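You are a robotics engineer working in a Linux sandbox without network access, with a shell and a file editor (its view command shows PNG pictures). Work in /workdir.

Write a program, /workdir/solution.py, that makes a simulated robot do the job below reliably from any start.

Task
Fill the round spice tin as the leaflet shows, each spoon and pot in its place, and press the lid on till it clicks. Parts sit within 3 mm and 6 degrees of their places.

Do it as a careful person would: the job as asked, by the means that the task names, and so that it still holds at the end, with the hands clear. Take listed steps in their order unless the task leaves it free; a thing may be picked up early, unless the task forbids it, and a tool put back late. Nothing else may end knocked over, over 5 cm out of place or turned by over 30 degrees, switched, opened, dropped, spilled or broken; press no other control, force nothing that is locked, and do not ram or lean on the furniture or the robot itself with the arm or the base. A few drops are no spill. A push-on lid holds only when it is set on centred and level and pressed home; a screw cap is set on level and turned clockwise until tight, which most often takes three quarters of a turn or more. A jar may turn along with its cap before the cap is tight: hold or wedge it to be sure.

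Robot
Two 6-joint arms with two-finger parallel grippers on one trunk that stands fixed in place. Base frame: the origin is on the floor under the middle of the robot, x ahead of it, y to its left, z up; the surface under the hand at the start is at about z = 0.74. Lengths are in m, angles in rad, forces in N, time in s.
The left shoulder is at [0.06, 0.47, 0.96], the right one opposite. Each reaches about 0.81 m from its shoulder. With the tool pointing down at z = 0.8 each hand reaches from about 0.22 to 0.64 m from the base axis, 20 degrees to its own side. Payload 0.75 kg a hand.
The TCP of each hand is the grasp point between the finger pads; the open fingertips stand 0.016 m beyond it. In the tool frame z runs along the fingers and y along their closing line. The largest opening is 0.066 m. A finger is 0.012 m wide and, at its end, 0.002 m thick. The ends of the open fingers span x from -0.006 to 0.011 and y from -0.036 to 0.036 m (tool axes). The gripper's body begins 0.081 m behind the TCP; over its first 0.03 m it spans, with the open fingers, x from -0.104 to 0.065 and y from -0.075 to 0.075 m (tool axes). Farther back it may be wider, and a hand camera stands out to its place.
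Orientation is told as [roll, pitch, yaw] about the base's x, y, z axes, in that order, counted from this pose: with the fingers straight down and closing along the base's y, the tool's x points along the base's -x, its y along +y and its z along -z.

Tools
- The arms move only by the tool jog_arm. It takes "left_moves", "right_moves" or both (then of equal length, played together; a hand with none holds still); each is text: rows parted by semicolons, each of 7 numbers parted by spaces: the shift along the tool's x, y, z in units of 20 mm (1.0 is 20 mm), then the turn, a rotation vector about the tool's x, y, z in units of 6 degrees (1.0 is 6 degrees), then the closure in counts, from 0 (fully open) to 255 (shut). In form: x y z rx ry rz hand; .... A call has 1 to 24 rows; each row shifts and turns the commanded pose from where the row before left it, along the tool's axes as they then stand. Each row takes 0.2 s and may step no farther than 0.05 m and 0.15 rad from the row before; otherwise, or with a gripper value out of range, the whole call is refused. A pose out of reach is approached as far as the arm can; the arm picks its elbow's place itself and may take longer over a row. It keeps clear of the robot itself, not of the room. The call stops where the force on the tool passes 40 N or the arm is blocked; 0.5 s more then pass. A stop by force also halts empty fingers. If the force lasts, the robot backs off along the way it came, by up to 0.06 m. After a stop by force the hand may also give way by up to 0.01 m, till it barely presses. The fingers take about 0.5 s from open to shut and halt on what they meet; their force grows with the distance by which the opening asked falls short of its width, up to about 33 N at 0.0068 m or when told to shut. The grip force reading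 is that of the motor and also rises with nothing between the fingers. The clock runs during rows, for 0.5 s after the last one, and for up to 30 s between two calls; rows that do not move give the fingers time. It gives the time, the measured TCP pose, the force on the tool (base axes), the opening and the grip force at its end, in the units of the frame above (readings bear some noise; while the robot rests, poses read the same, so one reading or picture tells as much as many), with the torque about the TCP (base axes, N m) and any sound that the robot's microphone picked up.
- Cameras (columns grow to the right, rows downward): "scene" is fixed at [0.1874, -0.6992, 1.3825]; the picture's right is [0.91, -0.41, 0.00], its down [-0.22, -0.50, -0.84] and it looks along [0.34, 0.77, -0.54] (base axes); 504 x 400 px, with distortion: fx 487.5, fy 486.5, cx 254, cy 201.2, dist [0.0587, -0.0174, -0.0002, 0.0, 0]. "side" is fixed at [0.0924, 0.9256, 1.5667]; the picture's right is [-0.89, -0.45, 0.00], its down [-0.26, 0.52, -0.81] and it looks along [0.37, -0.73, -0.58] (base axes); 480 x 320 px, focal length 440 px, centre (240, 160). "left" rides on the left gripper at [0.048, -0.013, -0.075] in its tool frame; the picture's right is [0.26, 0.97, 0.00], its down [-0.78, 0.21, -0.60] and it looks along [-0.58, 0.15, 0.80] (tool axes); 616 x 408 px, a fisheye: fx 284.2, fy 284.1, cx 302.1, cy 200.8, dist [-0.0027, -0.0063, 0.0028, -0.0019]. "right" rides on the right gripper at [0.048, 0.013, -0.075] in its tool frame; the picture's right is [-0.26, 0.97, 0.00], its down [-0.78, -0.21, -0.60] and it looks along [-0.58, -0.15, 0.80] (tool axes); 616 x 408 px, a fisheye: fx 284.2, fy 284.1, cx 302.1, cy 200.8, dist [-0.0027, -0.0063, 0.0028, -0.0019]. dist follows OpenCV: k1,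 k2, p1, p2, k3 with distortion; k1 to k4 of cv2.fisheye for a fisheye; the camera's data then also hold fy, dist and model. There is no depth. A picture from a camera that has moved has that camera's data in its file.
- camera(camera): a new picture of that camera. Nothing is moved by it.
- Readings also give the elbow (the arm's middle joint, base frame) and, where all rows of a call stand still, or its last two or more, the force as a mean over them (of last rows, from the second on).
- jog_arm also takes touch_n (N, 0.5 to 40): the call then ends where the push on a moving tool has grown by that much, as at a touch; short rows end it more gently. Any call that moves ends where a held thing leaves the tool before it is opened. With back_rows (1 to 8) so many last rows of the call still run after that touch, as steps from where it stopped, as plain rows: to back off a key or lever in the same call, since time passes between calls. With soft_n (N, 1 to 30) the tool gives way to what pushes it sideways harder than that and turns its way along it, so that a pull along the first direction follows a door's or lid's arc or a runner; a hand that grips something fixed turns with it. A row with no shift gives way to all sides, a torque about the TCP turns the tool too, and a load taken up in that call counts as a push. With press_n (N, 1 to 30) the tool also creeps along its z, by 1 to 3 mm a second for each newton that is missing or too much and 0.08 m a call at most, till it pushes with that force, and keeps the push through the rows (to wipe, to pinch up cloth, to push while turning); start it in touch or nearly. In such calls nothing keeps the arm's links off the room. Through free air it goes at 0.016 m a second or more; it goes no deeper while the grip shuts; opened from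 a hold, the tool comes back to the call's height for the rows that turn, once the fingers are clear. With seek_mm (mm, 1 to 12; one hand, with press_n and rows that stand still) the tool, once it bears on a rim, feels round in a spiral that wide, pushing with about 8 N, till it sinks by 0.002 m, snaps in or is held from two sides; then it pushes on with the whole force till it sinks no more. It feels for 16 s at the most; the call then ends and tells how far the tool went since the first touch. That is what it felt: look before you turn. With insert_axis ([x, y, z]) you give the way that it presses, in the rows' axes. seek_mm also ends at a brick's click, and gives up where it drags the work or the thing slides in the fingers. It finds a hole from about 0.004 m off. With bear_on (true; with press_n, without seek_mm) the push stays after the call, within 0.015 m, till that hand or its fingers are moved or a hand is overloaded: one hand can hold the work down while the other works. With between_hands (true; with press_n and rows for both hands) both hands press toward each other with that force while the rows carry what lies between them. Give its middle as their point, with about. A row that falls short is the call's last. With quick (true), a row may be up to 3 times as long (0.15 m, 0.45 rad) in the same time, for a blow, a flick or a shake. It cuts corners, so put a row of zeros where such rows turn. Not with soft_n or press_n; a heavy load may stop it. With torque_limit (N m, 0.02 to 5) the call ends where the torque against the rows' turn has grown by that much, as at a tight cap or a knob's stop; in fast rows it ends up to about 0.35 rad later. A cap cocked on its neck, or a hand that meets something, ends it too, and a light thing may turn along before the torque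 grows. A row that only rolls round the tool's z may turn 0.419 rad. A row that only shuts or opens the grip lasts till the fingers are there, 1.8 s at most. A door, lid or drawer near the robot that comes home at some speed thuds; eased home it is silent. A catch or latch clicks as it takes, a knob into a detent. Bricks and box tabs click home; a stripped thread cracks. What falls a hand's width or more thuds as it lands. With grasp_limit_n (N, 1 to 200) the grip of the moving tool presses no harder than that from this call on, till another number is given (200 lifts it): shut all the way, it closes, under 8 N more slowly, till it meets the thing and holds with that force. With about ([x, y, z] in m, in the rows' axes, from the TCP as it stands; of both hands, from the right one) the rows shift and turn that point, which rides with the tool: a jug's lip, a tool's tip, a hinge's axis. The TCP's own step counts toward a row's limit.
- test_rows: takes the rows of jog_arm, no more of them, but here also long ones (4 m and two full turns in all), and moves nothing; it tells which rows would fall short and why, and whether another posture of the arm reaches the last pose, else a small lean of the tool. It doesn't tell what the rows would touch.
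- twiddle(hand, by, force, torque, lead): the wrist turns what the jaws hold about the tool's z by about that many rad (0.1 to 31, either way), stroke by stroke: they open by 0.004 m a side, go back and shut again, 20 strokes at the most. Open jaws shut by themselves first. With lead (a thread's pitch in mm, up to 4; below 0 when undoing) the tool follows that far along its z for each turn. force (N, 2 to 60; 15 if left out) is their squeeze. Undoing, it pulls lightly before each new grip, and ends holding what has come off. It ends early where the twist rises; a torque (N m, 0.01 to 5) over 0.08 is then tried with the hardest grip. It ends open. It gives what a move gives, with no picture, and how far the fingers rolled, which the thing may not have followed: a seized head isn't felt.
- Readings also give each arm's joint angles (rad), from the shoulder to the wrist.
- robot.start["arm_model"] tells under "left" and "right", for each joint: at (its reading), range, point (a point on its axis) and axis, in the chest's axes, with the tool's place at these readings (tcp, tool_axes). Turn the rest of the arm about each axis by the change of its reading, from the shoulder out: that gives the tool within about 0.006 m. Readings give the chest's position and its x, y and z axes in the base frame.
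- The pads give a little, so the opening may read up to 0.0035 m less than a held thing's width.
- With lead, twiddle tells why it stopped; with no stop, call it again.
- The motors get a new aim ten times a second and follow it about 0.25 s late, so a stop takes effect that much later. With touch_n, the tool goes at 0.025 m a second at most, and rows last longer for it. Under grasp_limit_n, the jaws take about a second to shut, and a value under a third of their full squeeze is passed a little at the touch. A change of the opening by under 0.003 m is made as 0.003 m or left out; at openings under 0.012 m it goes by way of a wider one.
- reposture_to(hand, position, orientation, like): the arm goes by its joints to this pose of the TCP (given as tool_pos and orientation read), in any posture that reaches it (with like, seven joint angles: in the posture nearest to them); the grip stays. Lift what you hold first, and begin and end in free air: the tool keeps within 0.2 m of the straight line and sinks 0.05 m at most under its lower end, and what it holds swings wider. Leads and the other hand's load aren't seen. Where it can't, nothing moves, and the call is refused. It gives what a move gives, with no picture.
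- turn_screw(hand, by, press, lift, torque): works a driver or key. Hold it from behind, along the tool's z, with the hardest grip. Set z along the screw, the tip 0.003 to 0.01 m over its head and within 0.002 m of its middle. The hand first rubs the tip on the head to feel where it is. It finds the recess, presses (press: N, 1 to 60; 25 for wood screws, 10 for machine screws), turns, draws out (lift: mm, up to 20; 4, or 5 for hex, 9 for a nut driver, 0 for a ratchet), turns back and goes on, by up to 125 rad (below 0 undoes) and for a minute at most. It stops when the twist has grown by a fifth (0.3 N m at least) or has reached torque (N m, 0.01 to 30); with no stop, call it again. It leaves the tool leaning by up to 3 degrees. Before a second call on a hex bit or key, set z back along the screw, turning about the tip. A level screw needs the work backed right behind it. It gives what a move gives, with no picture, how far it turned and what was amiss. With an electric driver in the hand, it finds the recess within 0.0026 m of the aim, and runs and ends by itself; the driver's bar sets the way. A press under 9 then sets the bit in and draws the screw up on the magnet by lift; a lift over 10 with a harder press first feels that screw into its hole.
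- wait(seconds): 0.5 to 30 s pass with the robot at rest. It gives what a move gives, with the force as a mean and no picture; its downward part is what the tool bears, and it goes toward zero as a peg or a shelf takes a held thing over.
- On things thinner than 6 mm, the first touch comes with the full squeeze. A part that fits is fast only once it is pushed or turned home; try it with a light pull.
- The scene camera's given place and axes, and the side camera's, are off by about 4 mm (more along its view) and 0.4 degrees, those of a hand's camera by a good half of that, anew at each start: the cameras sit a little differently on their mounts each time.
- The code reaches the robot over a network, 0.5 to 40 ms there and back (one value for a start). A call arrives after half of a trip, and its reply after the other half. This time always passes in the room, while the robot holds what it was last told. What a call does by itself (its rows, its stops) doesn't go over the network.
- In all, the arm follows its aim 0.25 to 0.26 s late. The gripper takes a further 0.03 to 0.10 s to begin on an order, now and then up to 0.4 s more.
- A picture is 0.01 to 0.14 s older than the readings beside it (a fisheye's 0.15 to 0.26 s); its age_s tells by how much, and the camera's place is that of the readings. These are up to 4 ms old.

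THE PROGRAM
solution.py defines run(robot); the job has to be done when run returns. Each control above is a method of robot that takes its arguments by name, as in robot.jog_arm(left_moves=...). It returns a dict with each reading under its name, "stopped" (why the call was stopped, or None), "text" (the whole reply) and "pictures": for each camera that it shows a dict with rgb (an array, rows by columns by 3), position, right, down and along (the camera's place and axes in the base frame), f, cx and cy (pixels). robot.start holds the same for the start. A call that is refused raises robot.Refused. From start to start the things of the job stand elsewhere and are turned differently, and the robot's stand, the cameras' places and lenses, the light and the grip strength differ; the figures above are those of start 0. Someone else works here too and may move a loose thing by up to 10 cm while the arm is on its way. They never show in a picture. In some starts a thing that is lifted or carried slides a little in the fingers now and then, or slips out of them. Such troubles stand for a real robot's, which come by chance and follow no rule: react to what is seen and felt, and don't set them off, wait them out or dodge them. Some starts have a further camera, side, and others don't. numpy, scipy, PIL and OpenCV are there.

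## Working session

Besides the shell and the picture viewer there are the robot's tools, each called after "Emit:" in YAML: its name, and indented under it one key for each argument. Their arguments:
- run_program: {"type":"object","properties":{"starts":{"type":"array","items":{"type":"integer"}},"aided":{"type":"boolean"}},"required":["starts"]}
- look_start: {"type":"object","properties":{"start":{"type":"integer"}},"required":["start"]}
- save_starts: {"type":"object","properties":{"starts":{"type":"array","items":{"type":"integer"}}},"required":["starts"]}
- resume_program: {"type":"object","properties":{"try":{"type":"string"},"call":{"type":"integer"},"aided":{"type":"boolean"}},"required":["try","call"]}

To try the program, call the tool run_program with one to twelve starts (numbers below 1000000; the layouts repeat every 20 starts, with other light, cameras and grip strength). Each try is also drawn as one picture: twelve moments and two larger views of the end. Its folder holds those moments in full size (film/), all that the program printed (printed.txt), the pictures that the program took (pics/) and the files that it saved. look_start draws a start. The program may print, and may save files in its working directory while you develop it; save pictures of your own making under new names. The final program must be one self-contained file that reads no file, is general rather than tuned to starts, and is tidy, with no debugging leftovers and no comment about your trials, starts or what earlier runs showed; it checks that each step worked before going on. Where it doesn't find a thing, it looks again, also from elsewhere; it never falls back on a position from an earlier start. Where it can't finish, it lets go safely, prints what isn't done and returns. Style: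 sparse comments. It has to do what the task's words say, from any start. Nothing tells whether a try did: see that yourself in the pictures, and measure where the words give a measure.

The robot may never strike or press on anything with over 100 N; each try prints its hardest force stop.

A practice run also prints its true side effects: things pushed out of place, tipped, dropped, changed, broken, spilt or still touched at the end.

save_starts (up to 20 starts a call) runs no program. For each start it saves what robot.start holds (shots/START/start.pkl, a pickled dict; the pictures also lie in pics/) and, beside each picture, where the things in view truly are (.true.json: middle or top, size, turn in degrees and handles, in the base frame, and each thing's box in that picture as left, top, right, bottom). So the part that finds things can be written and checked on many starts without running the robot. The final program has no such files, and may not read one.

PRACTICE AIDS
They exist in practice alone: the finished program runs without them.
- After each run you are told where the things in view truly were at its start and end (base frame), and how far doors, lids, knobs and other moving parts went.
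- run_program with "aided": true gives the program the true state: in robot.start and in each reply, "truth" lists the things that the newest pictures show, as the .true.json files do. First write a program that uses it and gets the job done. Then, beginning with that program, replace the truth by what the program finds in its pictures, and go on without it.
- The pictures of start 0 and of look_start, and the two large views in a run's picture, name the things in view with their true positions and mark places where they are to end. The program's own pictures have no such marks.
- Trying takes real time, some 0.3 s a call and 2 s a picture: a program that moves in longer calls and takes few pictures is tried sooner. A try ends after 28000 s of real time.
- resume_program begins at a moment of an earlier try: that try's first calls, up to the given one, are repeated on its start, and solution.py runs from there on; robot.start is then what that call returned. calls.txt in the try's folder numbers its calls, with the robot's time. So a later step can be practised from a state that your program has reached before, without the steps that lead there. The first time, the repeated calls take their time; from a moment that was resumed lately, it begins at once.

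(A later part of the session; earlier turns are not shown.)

```bash
cd /workdir && cat src/g_job.py ex6.py src/dev_head.py
```

```text
# ---------------------------------------------------------------- the job

FREE_HEIGHT, CLEAR_HEIGHT, HOVER = TABLE + 0.21, TABLE + 0.085, 0.045
# Calibration views: azimuth from the shoulder's bearing, tilt, distance, bearing in the picture (degrees, m).
SIGHTS = [(0, 0, 0.21, 18), (0, 30, 0.2, 18), (45, 28, 0.22, 15), (75, 0, 0.24, 26), (0, -15, 0.22, 20), (0, 10, 0.33, 28),
          (-75, 0, 0.24, 26), (-45, 28, 0.22, 15), (0, 42, 0.22, 15), (-30, 8, 0.27, 33), (30, 8, 0.27, 33),
          (35, 50, 0.21, 8), (-35, 50, 0.21, 8)]
# Spots that a survey looks at, for the left hand and mirrored for the right.
SURVEY = [(0.34, 0.13), (0.36, -0.04), (0.52, -0.02), (0.5, 0.13), (0.67, 0.11)]


def parking(arm):
    side = np.sign(arm.shoulder[1])
    return hand_pose([0.33, 0.33 * side, TABLE + 0.3], -0.5 * side)


class Job:
    def __init__(self, robot):
        self.robot = robot
        self.left, self.right = self.arms = [Arm(robot, name) for name in ("left", "right")]
        self.things = leaflet()
        self.lid = self.things[-1]
        self.tin, self.working, self.ground = None, None, []

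    # moving

    def travel(self, arm, T):
        way = [arm.raised(U, FREE_HEIGHT) for U in (arm.pose, T) if U[2, 3] < FREE_HEIGHT - 0.02]
        arm.swing(*way, T)

    def park(self, arm):
        self.travel(arm, parking(arm))
        self.working = None

    def go(self, arm, T):
        if self.working not in (None, arm):
            self.park(self.working)
        self.working = arm
        self.travel(arm, T)

    def wake(self):
        for arm in self.arms:
            arm.anchor(shifted(arm.read, 0.02 * UP))
            self.park(arm)

    def look_at(self, arm, point, distance=0.27, aside=0.0):
        """A view of the point from as steep as the arm can."""
        for tilt in rad(np.arange(0, 45, 5)):
            T = arm.viewpoint(point, arm.bearing(point) + aside, tilt, distance)
            if arm.slack(T) > 0.03:
                self.go(arm, T)
                return arm.look()
        return None

    # seeing

    def search_tin(self):
        for x, y in ((0.42, -0.1), (0.35, -0.24), (0.42, 0.05), (0.58, -0.15)):
            point = np.array([x, y, TABLE])
            view = self.look_at(self.right, point, 0.33)
            fit = view and find_tin(view, point)
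            if fit:
                return upright(np.r_[fit.pose[:2, 3], TABLE], yaw_of(fit.pose))
        raise Trouble("the tin was not found")

    def calibrate(self):
        """Learns each arm's reading errors from views of the empty tin."""
        tin = self.search_tin()
        middle = tin[:3, 3] + RING_HEIGHT * UP
        sights, tints = [], []
        for arm in (self.right, self.left):
            views, colours = [], []
            for azimuth, tilt, distance, bearing in SIGHTS:
                T = arm.viewpoint(middle, arm.bearing(middle) + rad(azimuth), rad(tilt), distance, rad(bearing))
                if arm.slack(T) > 0.02:
                    arm.swing(T) if views else self.go(arm, T)
                    views.append(arm.look())
            arm.mount = fit_mount(views)
            for view in views:
                view.mount = arm.mount
                fit = find_tin(view, middle, 0.16)
                note('cal', h=arm.name, v=view, T=fit and fit.pose, w=fit and fit.weight, share=fit and fit.share)
                if fit:
                    fit.pose = turned_like(fit.pose, tin)
                    sights.append((arm, view, fit))
                    tints.append(socket_tints(view, fit.pose))
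                    colours.append(floor_colour(view, fit.pose))
            if len(colours) < 4:
                raise Trouble("the %s hand had too few views of the tin" % arm.name)
            arm.white = np.median(colours, 0)
        tin, misses = fit_errors(self.arms, sights, tin)
        tints = np.nanmedian(tints, 0)
        self.tin = sixth_turn(tin, np.minimum(tints, np.roll(tints, -1)).argmax())
        self.ground += list(circle(self.tin[:3, 3], TIN_RADIUS, 16)[0])
        note('calib', tin=self.tin, misses=misses, tints=tints, errors=[a.errors for a in self.arms])

    def survey(self):
        """Finds everything that is not yet in its place."""
        views = []
        for arm in sorted(self.arms, key=lambda arm: arm is not self.working):
            views += [self.look_at(arm, np.array([x, y * np.sign(arm.shoulder[1]), TABLE + 0.04])) for x, y in SURVEY]
        views = [view for view in views if view]
        for v in views: note('survey', v=v)
        loose = [thing for thing in self.things if not thing.seated]
        taken = [thing.pose[:2, 3] for thing in self.things if thing.seated]
        taken += [p for p in apply(self.tin, SOCKETS)[:, :2]
                  if all(thing.pose is None or norm(thing.pose[:2, 3] - p) > 0.015 for thing in self.things)]
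        for kind in (Spoon, Pot, Lid):
            things = [thing for thing in loose if isinstance(thing, kind)]
            if not things:
                continue
            spots = [(score, T) for score, T in spots_of(things[0], views, 14) if all(norm(T[:2, 3] - p) > 0.015 for p in taken)]
            for thing, pose in zip(things, kind.assign(things, spots, views)):
                thing.pose = pose
                if pose is not None:
                    self.ground += list(circle(pose[:3, 3], thing.solids[0][2] + 0.005, 16)[0])
        note('found', poses={t.name + str(i): t.pose for i, t in enumerate(self.things)})

    def see_tin(self, view):
        """The tin as this view has it."""
        view.screens = [(apply(thing.pose, [x, y, top]), radius + 0.001)
                        for thing in self.things if thing.pose is not None for x, y, radius, top in thing.solids[-1:]]
        fit = Fit([view], lambda eye: tin_outline(eye) + socket_outline(eye), self.tin, [0.004, 0.004, 0.003, 0.01, 0.01, 0.02], (8, 5, 3, 2, 2))
        view.screens = []
        note('tin', v=view, T=fit.pose, share=fit.share, count=fit.count)
        if fit.share < 0.35 or fit.count < 25:
            raise Trouble("the tin is not where it was")
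        return fit.pose

    def sight_of_tin(self, arm, T):
        """T steepened and drawn back until the camera has half of the tin in view."""
        ahead = heading(azimuth_of(T))
        steep = hand_pose(T[:3, 3], azimuth_of(T), min(tilt_of(T), rad(38)))
        to_tin = self.tin[:3, 3] + RING_HEIGHT * UP - (steep @ arm.mount)[:3, 3]
        back = max(-to_tin[2] * np.tan(tilt_of(steep)) - to_tin @ ahead, 0)
        return max((shifted(steep, -d * ahead) for d in back + np.array([0, -0.02, 0.02, -0.04, 0.04, 0.07])),
                   key=lambda U: min(arm.slack(U), 0.03))

    def see_standing(self, view, thing):
        """Updates the thing's pose. Returns its grip point."""
        fit = thing.fit(view, thing.pose)
        if not fit:
            raise Trouble("the %s is not where it was" % thing.name)
        thing.pose = fit.pose
        return apply(thing.pose, thing.grip_point)

    def see_seated(self, view, thing):
        """Updates the pose of a thing in its place, and whether it sits well. Returns where its grip point should be."""
        tin = self.see_tin(view)
        fit = thing.fit(view, upright((tin @ thing.place)[:3, 3], yaw_of(thing.pose)), [0], seated=True)
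        if not fit:
            raise Trouble("the %s is not in its place" % thing.name)
        thing.pose = fit.pose
        thing.seated = thing.sits(tin)
        return apply(tin @ thing.place, thing.grip_point)

    def see_held(self, arms, thing, held, free=True):
        """The tin's pose, and the thing's in the frame of the first arm's tool. A second arm watches."""
        views = [arm.look() for arm in arms]
        thing.pose = views[0].tool @ held
        tins = [self.see_tin(view) for view in views]
        for view, tin in zip(views, tins):
            view.tool = tins[0] @ inv(tin) @ view.tool
        fit = arms[0].opening > 0.002 and thing.fit_held(views, thing.pose, free)
        if not fit:
            raise Trouble("the %s is not in the hand" % thing.name)
        thing.pose = fit.pose
        return tins[0], inv(views[0].tool) @ fit.pose

    def watcher(self, arm, point):
        """Brings the other hand's camera to bear on the point, if it can. Returns the arms that see it."""
        other = self.left if arm is self.right else self.right
        T = best_watch(other, arm, self.tin, point)
        if T is None:
            return [arm]
        other.swing(T)
        return [arm, other]

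    # handling

    def close_on(self, thing, arm, start, see):
        """Grips the thing as from this pose, which see(view, thing) keeps up to date. Returns its pose in the tool's frame."""
        def aim(point, height):
            return frame(point + height * UP, start[:3, :3]) @ frame(-thing.pad)

        arm.closure = closure_for(thing.width + GAPE)
        self.go(arm, shifted(start, HOVER * UP))
        point = see(arm.look(), thing)
        arm.settle(aim(point, 0.035), thing.pad, within=0.001, height=0.004, turn=rad(2))
        arm.slide(point[2] - apply(arm.pose, thing.pad)[2], thing.pad, 0.06)
        point = see(arm.look(), thing)
        arm.settle(aim(point, 0), thing.pad, within=0.0008, turn=rad(4), tries=4)
        arm.grip(0, rows=5)
        held = inv(arm.pose) @ thing.gripped(arm.pose, arm.opening)
        note('gripped', name=thing.name, opening=arm.opening, held=held)
        if not thing.thickness - 0.007 < arm.opening < thing.width + 0.003:
            raise Trouble("the %s was not gripped" % thing.name)
        return shifted(held, [0, -apply(held, thing.grip_point)[1], 0])

    def let_go(self, thing, arm, held):
        """Opens, rises and sees whether the thing sits in its place."""
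        thing.pose = arm.pose @ held
        arm.grip(arm.opening + RELEASE + 0.002, rows=4)
        arm.slide(0.035, thing.pad, 0.06)
        self.see_seated(arm.look(), thing)

    def put(self, thing, arm, held, place):
        place = place @ upright(np.zeros(3), best_turn(arm, self.scene(thing), thing, held, self.tin @ place))
        usual = self.tin @ place @ inv(held)

        def aim(height, ahead=0.0):
            return hand_for(arm, held, shifted(tin @ place, height * UP + ahead * heading(azimuth_of(usual))), usual)

        def height():
            return (arm.pose @ held)[2, 3] - (tin @ place)[2, 3]

        arm.slide(0.025, held[:3, 3], 0.06)
        over = arm.raised(usual, CLEAR_HEIGHT + thing.grip_height)
        arm.swing(*carry_path(arm, arm.pose, self.sight_of_tin(arm, over), over[2, 3]))
        tin, held = self.see_held([arm], thing, held)
        arm.swing(arm.raised(aim(0), over[2, 3]))
        arm.move(aim(thing.entry + 0.02, 0.003), speed=0.08)
        eyes = [arm] if thing.round else self.watcher(arm, apply(tin @ place, thing.entry * UP))
        for ahead in (0, 0, -0.002, 0.002, -0.0035, 0.0035):
            tin, held = self.see_held(eyes, thing, held)
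            arm.settle(aim(thing.entry + 0.018, ahead), held[:3, 3], within=0.001, height=0.004)
            arm.slide(thing.entry + 0.006 - height(), held[:3, 3])
            arm.settle(aim(thing.entry + 0.006, ahead), held[:3, 3], within=0.0006, height=0.003, turn=rad(6), tries=6)
            arm.slide(max(thing.entry - 0.01, thing.drop) - height(), held[:3, 3], 0.025, learn=False)
            tin, held = self.see_held(eyes, thing, held, free=False)
            mouth = apply(inv(tin @ place) @ thing.pose, (thing.entry - height()) * UP)
            note('down', name=thing.name, miss=np.r_[mouth[:2], height()], lean=lean_of(thing.pose))
            if height() < thing.entry - 0.005 and norm(mouth[:2]) < 0.0035:
                break
            arm.slide(thing.entry + 0.02 - height(), held[:3, 3], learn=False)
        else:
            raise Trouble("the %s did not go in" % thing.name)
        if height() > thing.drop + 0.002:
            arm.slide(thing.drop - height(), held[:3, 3], 0.025, learn=False)
        for other in eyes[1:]:
            other.swing(parking(other))
        self.let_go(thing, arm, held)

    def square_up(self, spoon):
        """Turns and rights a spoon in its socket by closing the fingers flat on its bowl."""
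        yaw = yaw_of(spoon.pose) + np.clip(wrap(yaw_of(self.tin) - yaw_of(spoon.pose)), -rad(50), rad(50))
        scene, hand = self.scene(spoon), hand_points(spoon.width + GAPE)
        grips = [(tilt, upright((self.tin @ spoon.place)[:3, 3], yaw) @ spoon.grip(flip, tilt)) for flip in (0, np.pi) for tilt in TILTS]
        merit, arm, start = max((Plan(scene.merit(arm, T, hand) - 0.6 * tilt ** 2, arm, T) for arm in self.arms for tilt, T in grips),
                                key=lambda plan: plan.merit)
        note('plan', name='square', h=arm.name, merit=merit, start=start, end=start)
        if merit == -np.inf:
            raise Trouble("no grip was found to turn the spoon")
        held = self.close_on(spoon, arm, start, self.see_seated)
        goal = upright((arm.pose @ held)[:3, 3], yaw) @ inv(held)
        arm.settle(goal, spoon.pad, within=0.001, height=0.003, turn=rad(4), tries=3)
        self.let_go(spoon, arm, held)

    def scene(self, thing):
        return Scene(self.tin, [other for other in self.things if other is not thing], self.ground)

    def step(self, thing):
        """One move of the thing toward its place."""
        if not thing.round and norm((self.tin @ thing.place - thing.pose)[:3, 3]) < 0.006:
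            return self.square_up(thing)
        plan = best_grip(self.arms, self.scene(thing), thing, self.tin @ thing.place)
        if not plan:
            raise Trouble("no grip was found for the %s" % thing.name)
        self.put(thing, plan.arm, self.close_on(thing, plan.arm, plan.start, self.see_standing), thing.place)
def run(robot):
    robot=Spy(robot); j=Job(robot)
    try:
        j.wake(); j.calibrate(); j.survey()
        print([t.name for t in j.things if t.pose is None])
        for t in j.things[:-1]:
            for k in range(4):
                if t.seated: break
                j.step(t); print(t.name,t.seated,robot.n,round(robot.t))
        j.park(j.working)
    except Trouble as e: print(e)
    finally: dump()
import pickle as _pickle, time as _time
LOG=[]
def note(tag,**kw): LOG.append(dict(tag=tag,**{k:(dict(v.__dict__,_view=1,soft=None,free=None) if type(v).__name__=="View" else v) for k,v in kw.items()}))
class Spy:
    def __init__(s,r): s.r=r; s.start=r.start; s.Refused=r.Refused; s.n=0; s.t=0; note('start',r=dict(r.start))
    def __getattr__(s,k):
        f=getattr(s.r,k)
        def g(**kw):
            r=f(**kw); s.n+=1; s.t=r.get('time',s.t); note('call',name=k,kw=kw,r=dict(r),n=s.n); return r
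        return g
def dump(): _pickle.dump(LOG,open('log.pkl','wb'))
```

```bash
cd /workdir && cat src/c_view.py src/d_things.py
```

```text
# ---------------------------------------------------------------- pictures

# A finger's outline as the camera sees it, from its inner face: outer edge, the two tip corners, inner edge.
FINGER_OUTLINE = np.array([[12.8, 11.4, -4.7], [9.7, 0.25, 15.3], [-0.4, 0.05, 15.3], [-9.3, 2.5, -9.7]]) * 1e-3
FINGER_ROOT = np.array([[22, 3, -30], [22, 27, -22], [-30, 6, -68], [22, 40, -68], [22, 3, -68]]) * 1e-3


class View:
    """A fisheye picture of a hand camera with the true pose that it was taken from."""

    def __init__(self, picture, tool, mount, opening, q, white):
        self.rgb = picture["rgb"]
        self.soft = cv2.GaussianBlur(self.rgb.astype(np.float32), (0, 0), 0.7)
        self.focal = np.array([picture["f"], picture["fy"]])
        self.centre = np.array([picture["cx"], picture["cy"]])
        self.dist = np.r_[np.array(picture["dist"])[::-1], 1.0]
        self.tool, self.mount, self.opening, self.q = tool, mount, opening, q
        self.screens, self.white = [], white
        self.free = np.zeros(self.rgb.shape[:2], np.uint8)
        self.free[4:-4, 4:-4] = 1
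        self.free &= cv2.circle(np.zeros_like(self.free), tuple(int(c) for c in self.centre), 300, 1, -1)
        self.free = np.dstack([self.free] + [self.beside_finger(side) for side in (1, -1)])

    def beside_finger(self, side):
        corners = (np.vstack([FINGER_OUTLINE, FINGER_ROOT]) + [0, self.opening / 2, 0]) * [1, side, 1]
        cloud = np.linspace(corners[:, None], corners[None], 6).reshape(-1, 3)
        hull = cv2.convexHull(self.project(apply(self.tool, cloud)).round().astype(np.int32))
        return cv2.polylines(cv2.fillConvexPoly(np.ones(self.rgb.shape[:2], np.uint8), hull, 0), [hull], True, 0, 7)

    @property
    def pose(self):
        return self.tool @ self.mount

    @property
    def eye(self):
        return self.pose[:3, 3]

    def project(self, points):
        c = apply(inv(self.pose), points)
        r = np.hypot(c[..., 0], c[..., 1]) + 1e-12
        angle = np.minimum(np.arctan2(r, c[..., 2]), 1.4)
        return self.centre + self.focal * c[..., :2] * (angle * np.polyval(self.dist, angle ** 2) / r)[..., None]

    def rays(self, pixels):
        xy = (np.asarray(pixels, float) - self.centre) / self.focal
        r = angle = norm(xy, axis=-1, keepdims=True)
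        for _ in range(4):
            angle = r / np.polyval(self.dist, angle ** 2)
        return np.concatenate([unit(xy) * np.sin(angle), np.cos(angle)], -1) @ self.pose[:3, :3].T

    def on_plane(self, pixels, z):
        d = self.rays(pixels)
        return self.eye + d * ((z - self.eye[2]) / d[..., 2:])

    def sample(self, pixels, image=None, how=cv2.INTER_LINEAR):
        image = self.soft if image is None else image
        flat = pixels.reshape(-1, pixels.shape[-2], 2).astype(np.float32)
        return cv2.remap(image, flat, None, how).reshape(pixels.shape[:-1] + image.shape[2:])

    def sees(self, points):
        """Which points are in the picture and not behind a finger or a screen (an upright cylinder)."""
        free = self.sample(self.project(points), self.free, cv2.INTER_NEAREST) > 0
        across, seen = (points - self.tool[:3, 3]) @ self.tool[:3, 1], free[..., 0]
        for layer, side in ((1, 1), (2, -1)):
            seen = seen & (free[..., layer] | (np.maximum(side * across, side * self.mount[1, 3]) < self.opening / 2 + 0.002))
        d = self.eye - points
        for top, radius in self.screens:
            share = ((top[:2] - points[..., :2]) * d[..., :2]).sum(-1) / ((d[..., :2] ** 2).sum(-1) + 1e-12)
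            rise = (top[2] - points[..., 2]) / np.maximum(d[..., 2], 1e-6)
            nearest = points + d * np.clip(share, 0, np.clip(rise, 0, 1))[..., None]
            seen &= (rise < 0.01) | (norm(nearest[..., :2] - top[:2], axis=-1) > radius)
        return seen

    def plan(self, T, half, step):
        """The picture laid onto the xy plane of frame T: colours and the mask of what is seen."""
        points = grid(T, half, step)
        return self.sample(self.project(points)), self.sees(points)

    def trace(self, points, along, response, reach):
        """Seeks each model point's edge across its line: the normals, offsets (px) and strengths."""
        at = self.project(points)
        tangent = unit(self.project(points + 1e-4 * along) - at)
        normal = np.c_[-tangent[:, 1], tangent[:, 0]]
        steps = np.arange(-2 * int(reach + 2), 2 * int(reach + 2) + 1) / 2
        score = response(self.sample(at[:, None] + steps[:, None] * normal[:, None]))
        steps = steps[4:-4]
        best = (score * (1 - 0.3 * (steps / reach) ** 2)).argmax(1).clip(1, len(steps) - 2)
        a, b, c = (score[np.arange(len(at)), best + i] for i in (-1, 0, 1))
        offset = steps[best] + 0.25 * np.clip((c - a) / np.maximum(2 * b - a - c, 1e-6), -1, 1)
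        return normal, offset, b * (b >= np.maximum(a, c))


def grid(T, half, step):
    s = step * np.arange(-round(half / step), round(half / step) + 1)
    return apply(T, np.stack(np.meshgrid(s, s, [0.0], indexing="ij"), -1)[:, :, 0])


# Responses to colour profiles across an edge, sampled each half pixel; over 1 counts as an edge.
def shade(rgb):
    return np.log(rgb.mean(-1) + 12)


def brass(rgb):
    return (rgb[..., :2].min(-1) - rgb[..., 2]) / (rgb[..., :2].mean(-1) + 15)


def rise(p):
    return p[:, 6:-2] - p[:, 2:-6]


def brighter(profile):
    return rise(shade(profile)) / 0.15


def ridge(profile):
    p = shade(profile)
    return (p[:, 4:-4] - (p[:, 8:] + p[:, :-8]) / 2) / 0.035


def any_edge(profile):
    return norm(rise(np.log(profile + 12)), axis=-1) / 0.11


def leaves_brass(profile):
    tint = brass(profile)
    fades = np.clip((tint[:, :-8] - tint[:, 8:] - 0.04) / 0.06, 0, 1)
    return fades * norm(rise(profile), axis=-1) / (profile.mean((1, 2))[:, None] + 12) / 0.1


def dark_line(profile):
    return -ridge(profile)


def segment(a, b, n):
    a, b = np.array(a, float), np.array(b, float)
    return a + (b - a) * (np.arange(n)[:, None] + 0.5) / n, np.tile(unit(b - a), (n, 1))


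def circle(centre, radius, n=48):
    """Points and tangents; seen from above, profiles cross it outward."""
    a = np.arange(n) * 2 * np.pi / n
    return centre + np.reshape(radius, (-1, 1)) * heading(a), heading(a + np.pi / 2)


def arc(eye, radius, z, near, n=48):
    """The part of a circle about z that lies on the eye's side of the cylinder, or the other part."""
    points, along = circle(z * UP, radius, n)
    keep = (points[:, :2] @ eye[:2] > radius ** 2) == near
    return points[keep], along[keep]


def flanks(eye, radius, z):
    """The two side edges of a body that is round about z."""
    radius, z = (np.tile(v, 2) for v in np.broadcast_arrays(radius, z))
    side = np.repeat([1, -1], len(z) // 2)
    angle = np.arctan2(eye[1], eye[0]) + side * np.arccos(np.clip(radius / norm(eye[:2]), 0, 1))
    return radius[:, None] * heading(angle) + z[:, None] * UP, side[:, None] * UP


def shell(eye, centre, axes, n=40):
    """The outline of the +y half of an ellipsoid."""
    e = (eye - centre) / axes
    u = unit(np.cross(UP, e))
    v = np.cross(unit(e), u)
    a = np.arange(n)[:, None] * 2 * np.pi / n
    back = e / (e @ e) + np.sqrt(max(1 - 1 / (e @ e), 0)) * (u * np.cos(a) + v * np.sin(a))
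    rim = np.c_[np.cos(a), 0 * a, np.sign(-e[1]) * np.sin(a)]
    keep = np.r_[back[:, 1] > 0, (rim @ e > 1) == (e[1] > 0)]
    along = np.vstack([v * np.cos(a) - u * np.sin(a), np.roll(rim, -1, 0) - np.roll(rim, 1, 0)])
    return centre + axes * np.vstack([back, rim])[keep], unit(axes * along[keep])


class Fit:
    """Pulls a thing's outline onto the edges in the views.

    outline(eye) gives (points, tangents, response) lists in the thing's own frame. spread tells how far the pose
    may shift along the axes and turn about them at the pivot. share is the part of the visible outline that was met.
    """

    def __init__(self, views, outline, pose, spread, reaches=(8, 5, 3, 2), pivot=(0, 0, 0), axes=np.eye(3), masked=True):
        self.pose, self.pivot, self.masked = pose, frame(pivot), masked
        both = np.kron(np.eye(2), axes)
        prior = both @ np.diag(1 / np.square(spread)) @ both.T
        for reach in reaches:
            rows = np.vstack([self.measure(view, *part, reach)
                              for view in views for part in outline(apply(inv(self.pose), view.eye))])
            J, offset, strong = rows[:, :6], rows[:, 6], rows[:, 7] > 1
            step, so_far = np.zeros(6), gap(pose @ self.pivot, self.pose @ self.pivot)
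            for scale in np.geomspace(reach, max(reach / 4, 0.6), 6):
                w = strong / (1 + ((offset - J @ step) / scale) ** 2) ** 2
                self.weight = J.T @ (w[:, None] * J)
                step = np.linalg.solve(self.weight + prior, J.T @ (w * offset) - prior @ so_far)
            self.pose = nudged(self.pose @ self.pivot, step) @ inv(self.pivot)
            self.count = int((strong & (np.abs(offset - J @ step) < 0.9)).sum())
            self.share = self.count / max(len(rows), 1)
            self.merit = ((strong * np.exp(-2 * (offset - J @ step) ** 2)).sum() - 0.3 * so_far @ prior @ so_far) / max(len(rows), 1)

    def measure(self, view, points, along, response, reach):
        points, along = apply(self.pose, points), along @ self.pose[:3, :3].T
        if self.masked and len(points):
            seen = view.sees(points)
            points, along = points[seen], along[seen]
        if not len(points):
            return np.zeros((0, 8))
        normal, offset, strength = view.trace(points, along, response, reach)
        slope = ((view.project(points[:, None] + 1e-5 * np.eye(3)) - view.project(points)[:, None]) * normal[:, None]).sum(-1) * 1e5
        return np.c_[slope, np.cross(points - (self.pose @ self.pivot)[:3, 3], slope), offset, strength]


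def roundness(rgb, seen, radius, width=1.0):
    """For each spot of a plan, how well the edges around it follow a circle of this radius (px): 1 at most."""
    colour = cv2.GaussianBlur(np.log(rgb + 12), (0, 0), 0.6)
    slope = np.gradient(colour, axis=0) + 1j * np.gradient(colour, axis=1)
    field = (slope ** 2).mean(-1) / ((np.abs(slope) ** 2).mean(-1) + 0.015 ** 2) * seen
    s = np.arange(-int(radius + 2 * width), int(radius + 2 * width) + 1)
    spot = s[:, None] + 1j * s
    band = np.exp(-0.5 * ((np.abs(spot) - radius) / width) ** 2)
    mask = band / band.sum() * np.exp(2j * np.angle(spot))
    total = lambda image, kernel: cv2.filter2D(image.astype(np.float32), -1, kernel, borderType=cv2.BORDER_CONSTANT)
    return (total(field.real, mask.real) + total(field.imag, mask.imag)) / np.maximum(total(seen, band / band.sum()), 0.7)


def peaks(score, apart, count):
    """Indices of the highest maxima of a map."""
    top = score >= cv2.dilate(score, np.ones((2 * apart + 1,) * 2, np.uint8))
    spots = np.argwhere(top & (score > 0))
    return [tuple(s) for s in spots[np.argsort(-score[tuple(spots.T)])][:count]]


# ---------------------------------------------------------------- the tin (frame on the table under its middle)

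TIN_RADIUS, TIN_HEIGHT, FLOOR = 0.1, 0.041, 0.003
RING_PITCH, RING_RADIUS, RING_HEIGHT = 0.0646, 0.0276, 0.0146
RINGS = np.vstack([np.zeros(3), RING_PITCH * heading(rad(60) * np.arange(6))])
SOCKETS, SOCKET_HEIGHT = 0.0783 * heading(rad([-90, -30])), 0.022


def over_wall(points, eye):
    """Which points in the tin are seen over its wall."""
    crossing = points + (eye - points) * ((TIN_HEIGHT - points[:, 2:]) / (eye[2] - points[:, 2:]))
    return norm(crossing[:, :2], axis=1) < TIN_RADIUS - 0.003


def tin_outline(eye):
    points, along = (np.vstack(part) for part in zip(*(circle(ring + RING_HEIGHT * UP, RING_RADIUS, 36) for ring in RINGS)))
    seen = over_wall(points, eye)
    rim = circle(TIN_HEIGHT * UP, TIN_RADIUS, 120)[0]
    near = rim[:, :2] @ eye[:2] > TIN_RADIUS ** 2
    return [(points[seen], along[seen], ridge), (*circle(TIN_HEIGHT * UP, TIN_RADIUS - 0.0015 * near, 120), any_edge)]


def socket_outline(eye):
    edges = []
    for socket in SOCKETS:
        for (points, along), response in ((arc(eye - socket, 0.0076, 0.021, False, 32), leaves_brass), (circle(0.0205 * UP, 0.0044, 16), brighter)):
            seen = over_wall(points + socket, eye)
            edges.append((points[seen] + socket, along[seen], response))
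    return edges


def socket_tints(view, tin):
    """How much brass shows in each of the six gaps between the rings, from the first socket's on."""
    patch = np.vstack([circle(np.zeros(3), r, 12)[0] for r in (0.003, 0.006)])
    tints = np.full(6, np.nan)
    for k in range(6):
        points = apply(upright(np.zeros(3), rad(60) * k), SOCKETS[0] + SOCKET_HEIGHT * UP + patch)
        if over_wall(points, apply(inv(tin), view.eye)).all() and view.sees(apply(tin, points)).all():
            tints[k] = brass(view.sample(view.project(apply(tin, points)))).mean()
    return tints


def floor_colour(view, tin):
    points = apply(tin, np.vstack([circle(ring + FLOOR * UP, 0.015, 12)[0] for ring in RINGS]))
    return np.median(view.sample(view.project(points))[view.sees(points)], 0)


def sixth_turn(T, k):
    return T @ upright(np.zeros(3), rad(60) * k)


def turned_like(T, other):
    return sixth_turn(T, round(wrap(yaw_of(other) - yaw_of(T)) / rad(60)))


def find_tin(view, middle, half=0.3):
    """The empty tin, as it lies from this view."""
    step = 0.0015
    level = frame(np.r_[middle[:2], TABLE + RING_HEIGHT])
    rings, points = roundness(*view.plan(level, half, step), RING_RADIUS / step, 1.5), grid(level, half, step)
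    yaws = rad(np.arange(0, 60, 3))
    scores = [sum(np.roll(rings, (-ring[:2] / step).round().astype(int), (0, 1)) for ring in apply(upright(np.zeros(3), yaw), RINGS))
              for yaw in yaws]
    best, turn = np.max(scores, 0), yaws[np.argmax(scores, 0)]
    fits = [Fit([view], tin_outline, upright(points[s] - RING_HEIGHT * UP, turn[s]), [0.02] * 3 + [0.1] * 3, (8, 6, 4, 3, 2, 2))
            for s in peaks(best, 10, 4)]
    fits = [f for f in fits if f.share > 0.55 and f.count > 130]
    return max(fits, key=lambda f: f.share) if fits else None


# ---------------------------------------------------------------- calibration

def fit_mount(views):
    """The camera's place on the hand, from the open fingers, which stay dark while the background changes."""
    view = copy.copy(views[0])
    view.tool, view.soft = np.eye(4), np.max([v.soft for v in views], 0)
    outline = []
    for side in (1, -1):
        corners = (FINGER_OUTLINE + [0, view.opening / 2, 0]) * [1, side, 1]
        for a, b in zip(corners, corners[1:]):
            points, along = segment(a + 0.12 * (b - a), b + 0.12 * (a - b), 12)
            outline.append((points, side * along, brighter))
    fit = Fit([view], lambda eye: outline, np.eye(4), [0.003] * 3 + [0.004] * 3, (20, 14, 8, 4, 2), masked=False)
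    if fit.share < 0.6:
        raise Trouble("the fingers were not seen")
    return inv(fit.pose) @ view.mount


def fit_errors(arms, sights, tin):
    """The arms' reading errors and the tin's pose from sights: (arm, view, the tin's fit)."""
    n = len(ERROR_SPREAD)
    noise = np.array([np.hypot([0.0005] * 3 + [0.002] * 3, np.diag(np.linalg.inv(fit.weight)) ** 0.5) for _, _, fit in sights])

    def misses(x):
        goal = nudged(tin, np.r_[x[-3:-1], 0, 0, 0, x[-1]])
        errors = {arm: x[n * i:n * i + n] for i, arm in enumerate(arms)}
        return np.array([gap(goal, arm.pose_at(view.q, errors[arm]) @ inv(view.tool) @ fit.pose) for arm, view, fit in sights]) / noise

    spread = np.r_[np.tile(ERROR_SPREAD, len(arms)), 0.1, 0.1, 0.5]
    x = np.r_[np.concatenate([arm.errors for arm in arms]), 0, 0, 0]
    J = np.array([(misses(x + d) - misses(x)).ravel() for d in np.diag(spread) * 1e-3]).T * 1e3
    for scale in (100, 10, 3, 2, 2):
        r = misses(x).ravel()
        w = 1 / (1 + (r / scale) ** 2)
        x = x - spread * np.linalg.solve(J.T @ (w[:, None] * J) + np.eye(len(x)), J.T @ (w * r) + x / spread)
    for i, arm in enumerate(arms):
        arm.errors = x[n * i:n * i + n]
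    return nudged(tin, np.r_[x[-3:-1], 0, 0, 0, x[-1]]), misses(x)
```

```bash
cd /workdir && cat src/e_things.py src/f_plan.py
```

```text
# ---------------------------------------------------------------- pots, spoons and lid

# How far a fit may shift and turn: a standing thing, a seated one, and a held one (along the fingers' lean, their closing line and up).
STANDING = np.array([0.006, 0.006, 0.0012, 0.02, 0.02, 0.5])
SEATED = np.array([0.001, 0.001, 0.001, 0.06, 0.06, 0.3])
HELD = np.array([0.002, 0.001, 0.003, 0.05, 0.12, 0.08])
ANY_TURN = rad(np.arange(0, 360, 45))
STEP = 0.0012


class Thing:
    """Its frame lies under its middle, z up; place is that frame's goal in the tin.

    solids are cylinders (x, y, radius, top), the last of them opaque. entry is the height over its goal at which it
    begins to go in, drop the one at which it is let go. likeness maps, over a plane, how much each spot looks like the thing's place.
    """

    round = True
    pad, best_tilt = np.array([0.004, 0, 0.005]), 0

    def __init__(self, name, place):
        self.name, self.place = name, place
        self.pose, self.seated = None, False

    @property
    def grip_point(self):
        return self.grip_height * UP

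    def start(self, view, pose):
        return pose

    def spin(self, azimuth):
        """How far fingers that close from this azimuth turn the thing."""
        return 0 * azimuth

    def grip(self, azimuth, tilt):
        """The hand's pose in the thing's frame."""
        return hand_pose(self.grip_point, azimuth, tilt) @ frame(-self.pad)

    def gripped(self, tool, opening):
        """The thing's pose once the fingers have closed on it."""
        return self.pose

    def turn_cost(self, turn):
        return 0 if self.round or abs(wrap(turn)) < 0.01 else 1 + 0.5 * abs(wrap(turn))

    def best(self, fits, **kw):
        best = max(fits, key=lambda f: f.merit * (f.count > self.least_count))
        note('fit', name=self.name, T=best.pose, share=best.share, count=best.count, n=len(fits), **kw)
        return best if best.share > self.least_share and best.count > self.least_count else None

    def fit(self, view, pose, turns=ANY_TURN, seated=False):
        """The thing standing near this pose, or None."""
        starts = [self.start(view, pose)] if self.round else [pose @ upright(np.zeros(3), turn) for turn in turns]
        spread, pivot = (SEATED, np.zeros(3)) if seated and not self.round else (STANDING, self.grip_point)
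        return self.best([Fit([view], self.outline(T), T, spread, self.reaches, pivot) for T in starts], v=view, guess=pose)

    def fit_held(self, views, pose, free):
        """The thing in the fingers of the first view, or None; it may have slid and swung."""
        axes, at = rot(azimuth_of(views[0].tool) * UP), frame(self.grip_point)
        starts = [self.start(views[0], nudged(pose @ at, np.r_[slide * UP, swing * axes[:, 1]]) @ inv(at))
                  for swing in rad([0, 8, -8, 16, -16]) for slide in (0, -0.005, 0.005)]
        return self.best([Fit(views, self.outline(T), T, HELD, self.reaches, self.grip_point, axes) for T in starts], v=views[0], guess=pose)

    @staticmethod
    def assign(things, spots, views):
        """A pose or None for each of these things of one kind."""
        found, thing = [], things[0]
        for _, T in spots[:len(things) + 3]:
            nearest = sorted(views, key=lambda view: norm(view.eye - T[:3, 3]) + (not view.sees(apply(T, [thing.grip_point]))[0]))
            fits = sorted(filter(None, (thing.fit(view, T) for view in nearest[:3])), key=lambda f: -f.merit)
            if fits:
                found.append((sum(f.merit for f in fits), upright(np.r_[fits[0].pose[:2, 3], T[2, 3]], yaw_of(fits[0].pose))))
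        return [pose for _, pose in sorted(found, key=lambda item: -item[0])] + [None] * len(things)

    def sits(self, tin):
        miss = gap(tin @ self.place @ frame(self.grip_point / 2), self.pose @ frame(self.grip_point / 2))
        note('sits', name=self.name, miss=miss)
        return norm(miss[:2]) < 0.003 and abs(miss[2]) < 0.003 and norm(miss[3:5 if self.round else 6]) < rad(4)


class Pot(Thing):
    solids = [(0, 0, 0.0253, 0.054)]
    width, thickness, grip_height, entry, drop = 0.0506, 0.0506, 0.046, RING_HEIGHT - FLOOR, 0.001
    reaches, least_share, least_count, least_likeness = (5, 3, 2, 2), 0.5, 30, 0.9

    def __init__(self, name, ring, tint):
        super().__init__(name + " pot", frame(RINGS[ring] + FLOOR * UP))
        self.tint = np.array(tint)

    @staticmethod
    def tint_at(view, pose):
        """Logarithms of red over green, blue over green and green of the spice."""
        points = apply(pose, np.vstack([circle(0.054 * UP, r, 16)[0] for r in (0.004, 0.008, 0.012, 0.016)]))
        colour = np.median(view.sample(view.project(points))[view.sees(points)], 0)
        r, g, b = np.log((colour + 10) / (view.white + 10))
        return np.array([r - g, b - g, g])

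    def unlike(self, tint):
        return norm((tint - self.tint) / [0.08 + 0.1 * abs(self.tint[0]), 0.07 + 0.3 * abs(self.tint[1]), 0.25])

    @staticmethod
    def assign(things, spots, views):
        costs = np.full((len(things), len(spots) + len(things)), 4.0)
        for j, (score, T) in enumerate(spots):
            top = T[:3, 3] + 0.054 * UP
            tints = [Pot.tint_at(view, T) for view in views
                     if unit(view.eye - top)[2] > 0.6 and view.sees(circle(top, 0.02, 12)[0]).mean() > 0.5]
            costs[:, j] = [pot.unlike(np.median(tints, 0)) + 4 * max(1.3 - score, 0) if tints else 9 for pot in things]
        note('costs', costs=costs, spots=spots)
        return [spots[j][1] if j < len(spots) else None for j in linear_sum_assignment(costs)[1]]

    def outline(self, pose):
        return lambda eye: [(*circle(0.0538 * UP, 0.022), any_edge), (*circle(0.0538 * UP, 0.0253), any_edge)]

    def likeness(self, view, T, half):
        rgb, seen = view.plan(T @ frame(0.0538 * UP), half + 24 * STEP, STEP)
        score = roundness(rgb, seen, 0.022 / STEP, 0.8) + roundness(rgb, seen, 0.0253 / STEP, 0.8)
        return score[24:-24, 24:-24], cv2.blur(seen.astype(np.float32), (43, 43))[24:-24, 24:-24] > 0.75

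    def start(self, view, pose):
        score = self.likeness(view, pose, 10 * STEP)[0]
        return frame(grid(pose, 10 * STEP, STEP).reshape(-1, 3)[score.argmax()], pose[:3, :3])


class Spoon(Thing):
    """Its bowl is wide along x and opens toward -y."""

    round = False
    solids = [(-0.006, -0.0008, 0.004, 0.059), (0.006, -0.0008, 0.004, 0.059), (0, 0, 0.005, 0.062)]
    pad, best_tilt = np.array([0.0033, 0, 0.001]), rad(28)
    width, thickness, grip_height, entry, drop = 0.02, 0.009, 0.051, SOCKET_HEIGHT - FLOOR, 0.002
    reaches, least_share, least_count, least_likeness = (14, 8, 4, 2, 2), 0.4, 15, 0.15

    def __init__(self, socket):
        super().__init__("spoon", frame(SOCKETS[socket] + FLOOR * UP))

    def spin(self, azimuth):
        return wrap(2 * azimuth) / 2

    def grip(self, azimuth, tilt):
        return hand_pose(self.grip_point, azimuth, tilt) @ frame(R=rot([np.sign(np.cos(azimuth)) * TOE_IN, 0, 0])) @ frame(-self.pad)

    def gripped(self, tool, opening):
        """The bowl's rim comes to lie flat on a finger, unless the fingers have caught it by its edges."""
        if opening > self.thickness + 0.003:
            return self.pose
        face = tool[:3, :3] @ [0, np.sign(self.pose[:3, 1] @ tool[:3, 1]) * np.cos(TOE_IN), -np.sin(TOE_IN)]
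        stem = unit(self.pose[:3, 2] - face * (self.pose[:3, 2] @ face))
        return frame(apply(self.pose, self.grip_point), np.c_[np.cross(face, stem), face, stem]) @ frame(-self.grip_point)

    @staticmethod
    def stem(eye, low, high):
        z = np.arange(max(low, 0.002), high, 0.002)
        parts = [flanks(eye, np.interp(z, [0.027, 0.039], [0.0033, 0.00225]), z)] + [arc(eye, 0.003, 0, True, 16)] * int(low <= 0)
        return [np.vstack(part) for part in zip(*parts)]

    def outline(self, pose):
        centre, axes = np.array([0, -0.0033, 0.051]), np.array([0.00965, 0.0077, 0.00965])

        def edges(eye):
            points, along = self.stem(eye, TABLE + 0.026 - pose[2, 3] if lean_of(pose) < 0.5 else 0, 0.039)
            e, d = (eye - centre) / axes, unit((points - eye) / axes)
            clear = norm(e - (d @ e)[:, None] * d, axis=1) > 1.1
            return [(*shell(eye, centre, axes), leaves_brass), (points[clear], along[clear], leaves_brass)]
        return edges

    def fit_held(self, views, pose, free):
        """By the stem alone, since the fingers hide the bowl; its end counts only while it hangs free."""
        axes, at = rot(azimuth_of(views[0].tool) * UP), frame(self.grip_point)
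        low, spread = (0, HELD) if free else (0.016, HELD * [1, 1, 0.1, 1, 1, 1])
        starts = [nudged(pose @ at, np.r_[slide * UP, swing * axes[:, 1]]) @ inv(at)
                  for swing in rad([0, 8, -8, 16, -16]) for slide in ([0, -0.005] if free else [0])]
        return self.best([Fit(views, lambda eye: [(*self.stem(eye, low, 0.037), leaves_brass)], T, spread, self.reaches, self.grip_point, axes)
                          for T in starts], v=views[0], w=views[-1], guess=pose, low=low)

    def likeness(self, view, T, half):
        rgb, seen = view.plan(T @ frame(self.grip_point), half, STEP)
        disc = cv2.getStructuringElement(cv2.MORPH_ELLIPSE, (21, 21))
        spots = cv2.morphologyEx(brass(rgb).clip(0).astype(np.float32), cv2.MORPH_TOPHAT, disc)
        return cv2.GaussianBlur(spots, (0, 0), 2.5), cv2.erode(seen.astype(np.uint8), disc) > 0


class Lid(Thing):
    solids = [(0, 0, 0.1035, 0.039), (0, 0, 0.014, 0.064)]
    width, thickness, grip_height, entry, drop = 0.0276, 0.0276, 0.056, 0.012, 0.002
    reaches, least_share, least_count, least_likeness = (12, 7, 4, 2, 2), 0.4, 50, 0.5

    def __init__(self):
        super().__init__("lid", frame(0.034 * UP))

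    def outline(self, pose):
        return self.edges

    @staticmethod
    def edges(eye):
        return [(*circle(0.039 * UP, 0.1027, 120), any_edge), (*circle(0.0045 * UP, 0.1035, 120), dark_line),
                (*flanks(eye, 0.0138, np.linspace(0.052, 0.061, 5)), any_edge),
                (*arc(eye, 0.0109, 0.039, True, 24), any_edge), (*arc(eye, 0.0134, 0.064, False, 24), any_edge)]

    def likeness(self, view, T, half):
        plans = [view.plan(T @ frame(z * UP), half, STEP) for z in (0.0045, 0.039)]
        score = sum(roundness(rgb, seen, 0.103 / STEP, 1.5) for rgb, seen in plans)
        return score, cv2.blur(plans[0][1].astype(np.float32), (171, 171)) > 0.55


def leaflet():
    """The parts in the leaflet's order."""
    return [Spoon(1), Spoon(0), Pot("salt", 0, (0.02, 0, 0.47)),
            Pot("cardamom", 3, (-0.21, -0.5, 0.03)), Pot("turmeric", 2, (0.27, -0.85, 0.15)), Pot("chilli", 1, (0.84, -0.12, -0.55)),
            Pot("coriander", 6, (0.14, -0.29, 0.17)), Pot("pepper", 5, (0.03, -0.04, -0.62)), Pot("cumin", 4, (0.26, -0.26, -0.44)), Lid()]


def spots_of(thing, views, count):
    """Where the views agree on a thing like this, standing on the table: (likeness, pose), best first."""
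    area, half = frame([0.54, 0, TABLE + 0.008 * isinstance(thing, Spoon)]), 330 * STEP
    points, total, weight = grid(area, half, STEP), 0, 0
    for view in views:
        score, seen = thing.likeness(view, area, half)
        steep = seen & (norm(points[..., :2] - view.eye[:2], axis=-1) < 1.3 * (view.eye[2] - TABLE - 0.05))
        total = total + steep * cv2.dilate(score, np.ones((5, 5), np.uint8))
        weight = weight + steep
    score = cv2.GaussianBlur((total / (weight + 0.5)).astype(np.float32), (0, 0), 1.5)
    return [(score[s], frame(points[s])) for s in peaks(score - thing.least_likeness, 15, count)]


# ---------------------------------------------------------------- choosing a grip

GAPE, RELEASE, MOST_SPIN = 0.01, 0.006, rad(62)
TILTS, AZIMUTHS = rad(np.arange(0, 64, 4)), rad(np.arange(0, 360, 10))
Plan = collections.namedtuple("Plan", "merit arm start")


def box(xs, ys, zs):
    return np.stack(np.meshgrid(xs, ys, zs), -1).reshape(-1, 3)


def hand_points(opening):
    """The outside of fingers, rail, camera and body in the tool's frame."""
    fingers = [box(np.linspace(-0.0004 - 0.36 * d, 0.0097 + 0.16 * d, 3), side * (opening / 2 + np.array([0, 0.002 + 0.5 * d])), [0.0153 - d])
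               for d in (0, 0.005, 0.01, 0.015, 0.02, 0.028, 0.036, 0.046, 0.058, 0.07) for side in (1, -1)]
    across = np.linspace(-1, 1, 5)
    return np.vstack(fingers + [box([-0.022, 0.022], np.linspace(-0.075, 0.075, 9), [-0.07, -0.105]),
                                box([0.04, 0.065], 0.03 * across, [-0.072, -0.086, -0.1]),
                                box([-0.104, -0.08, -0.055], 0.045 * across, [-0.093, -0.125]),
                                box([-0.045, 0.045], 0.04 * across, [-0.12, -0.15, -0.18, -0.21])])


class Scene:
    """What the hand has to keep clear of. Beyond the ground that the job's things stand on, anything may stand."""

    def __init__(self, tin, things, ground):
        self.solids = [(inv(tin), TIN_RADIUS - 0.002, TIN_RADIUS, TIN_HEIGHT + 0.003), (inv(tin), -1, TIN_RADIUS, SOCKET_HEIGHT)]
        self.solids += [(inv(thing.pose @ frame([x, y, 0])), -1, radius, top)
                        for thing in things if thing.pose is not None for x, y, radius, top in thing.solids]
        hull = cv2.convexHull(np.array(ground, np.float32)[:, :2].copy())[:, 0]
        self.normals = unit((np.roll(hull, -1, 0) - hull) @ [[0, -1], [1, 0]])
        self.bounds = (self.normals * hull).sum(1)

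    def clearance(self, points):
        least = points[:, 2].min() - TABLE
        for back, inner, outer, top in self.solids:
            p = apply(back, points)
            r = np.hypot(p[:, 0], p[:, 1])
            least = min(least, np.max([r - outer, inner - r, p[:, 2] - top, -p[:, 2]], 0).min())
        return least

    def trespass(self, points):
        outside = (points[:, :2] @ self.normals.T - self.bounds).max(1)
        return np.minimum(outside, TABLE + 0.16 - points[:, 2]).clip(0).max()

    def merit(self, arm, T, hand):
        slack = min(arm.slack(T), arm.slack(shifted(T, 0.035 * UP)))
        if slack < 0.012:
            return -np.inf
        points = apply(T, hand)
        clearance = self.clearance(points)
        if clearance < -0.002:
            return -np.inf
        aside = abs(wrap(azimuth_of(T) - arm.bearing(T[:3, 3])))
        return (-np.exp(-clearance / 0.004) * 3 - np.exp(-slack / 0.04) * 2.5 - self.trespass(points) / 0.03
                - 0.05 * aside - 3 * max(aside - rad(110), 0))


def azimuth_of(T):
    return np.arctan2(-T[0, 1], T[1, 1])


def tilt_of(T):
    return np.arctan2(T[:3, 2] @ heading(azimuth_of(T)), -T[2, 2])


def carry_path(arm, start, end, height):
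    """From over the start to over the end, in an arc about the shoulder."""
    ends = []
    for T in (arm.raised(start, height), arm.raised(end, height)):
        bearing = arm.bearing(T[:3, 3])
        ends.append([bearing, norm(T[:2, 3] - arm.shoulder[:2]), T[2, 3], wrap(azimuth_of(T) - bearing), tilt_of(T)])
    return [arm.raised(hand_pose(np.r_[arm.shoulder[:2], z] + reach * heading(bearing), bearing + aside, tilt), z)
            for bearing, reach, z, aside, tilt in np.linspace(*ends, 9)]


def passable(arm, path):
    return min(arm.slack(T) for T in path) > 0 and np.abs(np.diff([arm.joints_for(T) for T in path], axis=0)).max() < 0.7


def best_grip(arms, scene, thing, goal):
    """The arm and the grip that suit both the thing's place and the goal."""
    wide, narrow = hand_points(thing.width + GAPE), hand_points(thing.thickness + RELEASE)
    release, options = shifted(goal, thing.drop * UP), []
    for arm in arms:
        for tilt in TILTS:
            grips = [(azimuth, thing.grip(azimuth, tilt)) for azimuth in AZIMUTHS]
            here = [(scene.merit(arm, thing.pose @ grip, wide), a - thing.spin(a), thing.pose @ grip)
                    for a, grip in grips if abs(thing.spin(a)) < MOST_SPIN]
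            here = [option for option in here if option[0] > -np.inf]
            there = [(scene.merit(arm, release @ grip, narrow), b, release @ grip) for b, grip in grips if here]
            options += [(first + second - 0.6 * (tilt - thing.best_tilt) ** 2 - thing.turn_cost(b - a), arm, start, end)
                        for first, a, start in here for second, b, end in there if second > -np.inf]
    for merit, arm, start, end in sorted(options, key=lambda option: -option[0])[:300]:
        if passable(arm, carry_path(arm, start, end, start[2, 3] + 0.08)):
            note('plan', name=thing.name, h=arm.name, merit=merit, start=start, end=end)
            return Plan(merit, arm, start)
    return None


def best_turn(arm, scene, thing, held, goal):
    """The held thing's turn about its axis, from the goal's, that suits the hand best."""
    hand, options = hand_points(thing.thickness + RELEASE), []
    for turn in AZIMUTHS:
        T = goal @ upright(thing.drop * UP, turn) @ inv(held)
        options.append((scene.merit(arm, T, hand) - thing.turn_cost(turn), turn, T))
    for merit, turn, T in sorted(options, key=lambda option: -option[0]):
        if merit > -np.inf and passable(arm, carry_path(arm, arm.pose, T, T[2, 3] + 0.08)):
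            note('msg', text='turn %.0f merit %.1f az %.0f' % (deg(turn), merit, deg(azimuth_of(T))))
            return turn
    raise Trouble("the %s's place is out of reach" % thing.name)


def hand_for(arm, held, goal, usual):
    """The hand's pose that has the held thing's foot at the goal, as upright as the reach allows."""
    turn = gap(usual, goal @ inv(held))[3:]
    for share in (1, 0.7, 0.4, 0):
        R = rot(share * turn) @ usual[:3, :3]
        T = frame(goal[:3, 3] - R @ held[:3, 3], R)
        if arm.slack(T) > 0.01:
            return T
    raise Trouble("the place is out of reach")


def arm_points(arm, q):
    elbow, wrist, _ = arm.links(q)
    return np.vstack([apply(arm.pose_at(q), hand_points(arm.opening)), np.linspace(elbow, wrist, 8)])


def best_watch(arm, other, tin, point):
    """A pose that shows a point in the tin across the other hand's line of sight, or None."""
    busy, options = arm_points(other, other.q), []
    for way, aside, reach in itertools.product(AZIMUTHS, rad([0, -40, 40, -80, 80]), (0.17, 0.2, 0.23)):
        eye = point + reach * (1.2 * UP - heading(way))
        T = hand_pose(np.zeros(3), way + aside, np.arctan2(np.cos(aside), 1.2) - rad(20))
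        T = shifted(T, eye - (T @ arm.mount)[:3, 3])
        across = abs(np.sin(way - azimuth_of(other.pose)))
        if (across > 0.5 and arm.slack(T) > 0.03 and norm(T[:2, 3]) > 0.27 and abs(wrap(way + aside - arm.bearing(eye))) < rad(115)
                and over_wall(apply(inv(tin), [point]), apply(inv(tin), eye))[0] and cdist(np.linspace(point, eye, 20), busy).min() > 0.018):
            options.append((across - 4 * reach - 0.1 * abs(aside), T))
    for _, T in sorted(options, key=lambda option: -option[0]):
        if all(cdist(arm_points(arm, q), busy).min() > 0.06 for q in np.linspace(arm.joints_for(T), arm.q, 6)):
            return T
    return None
```

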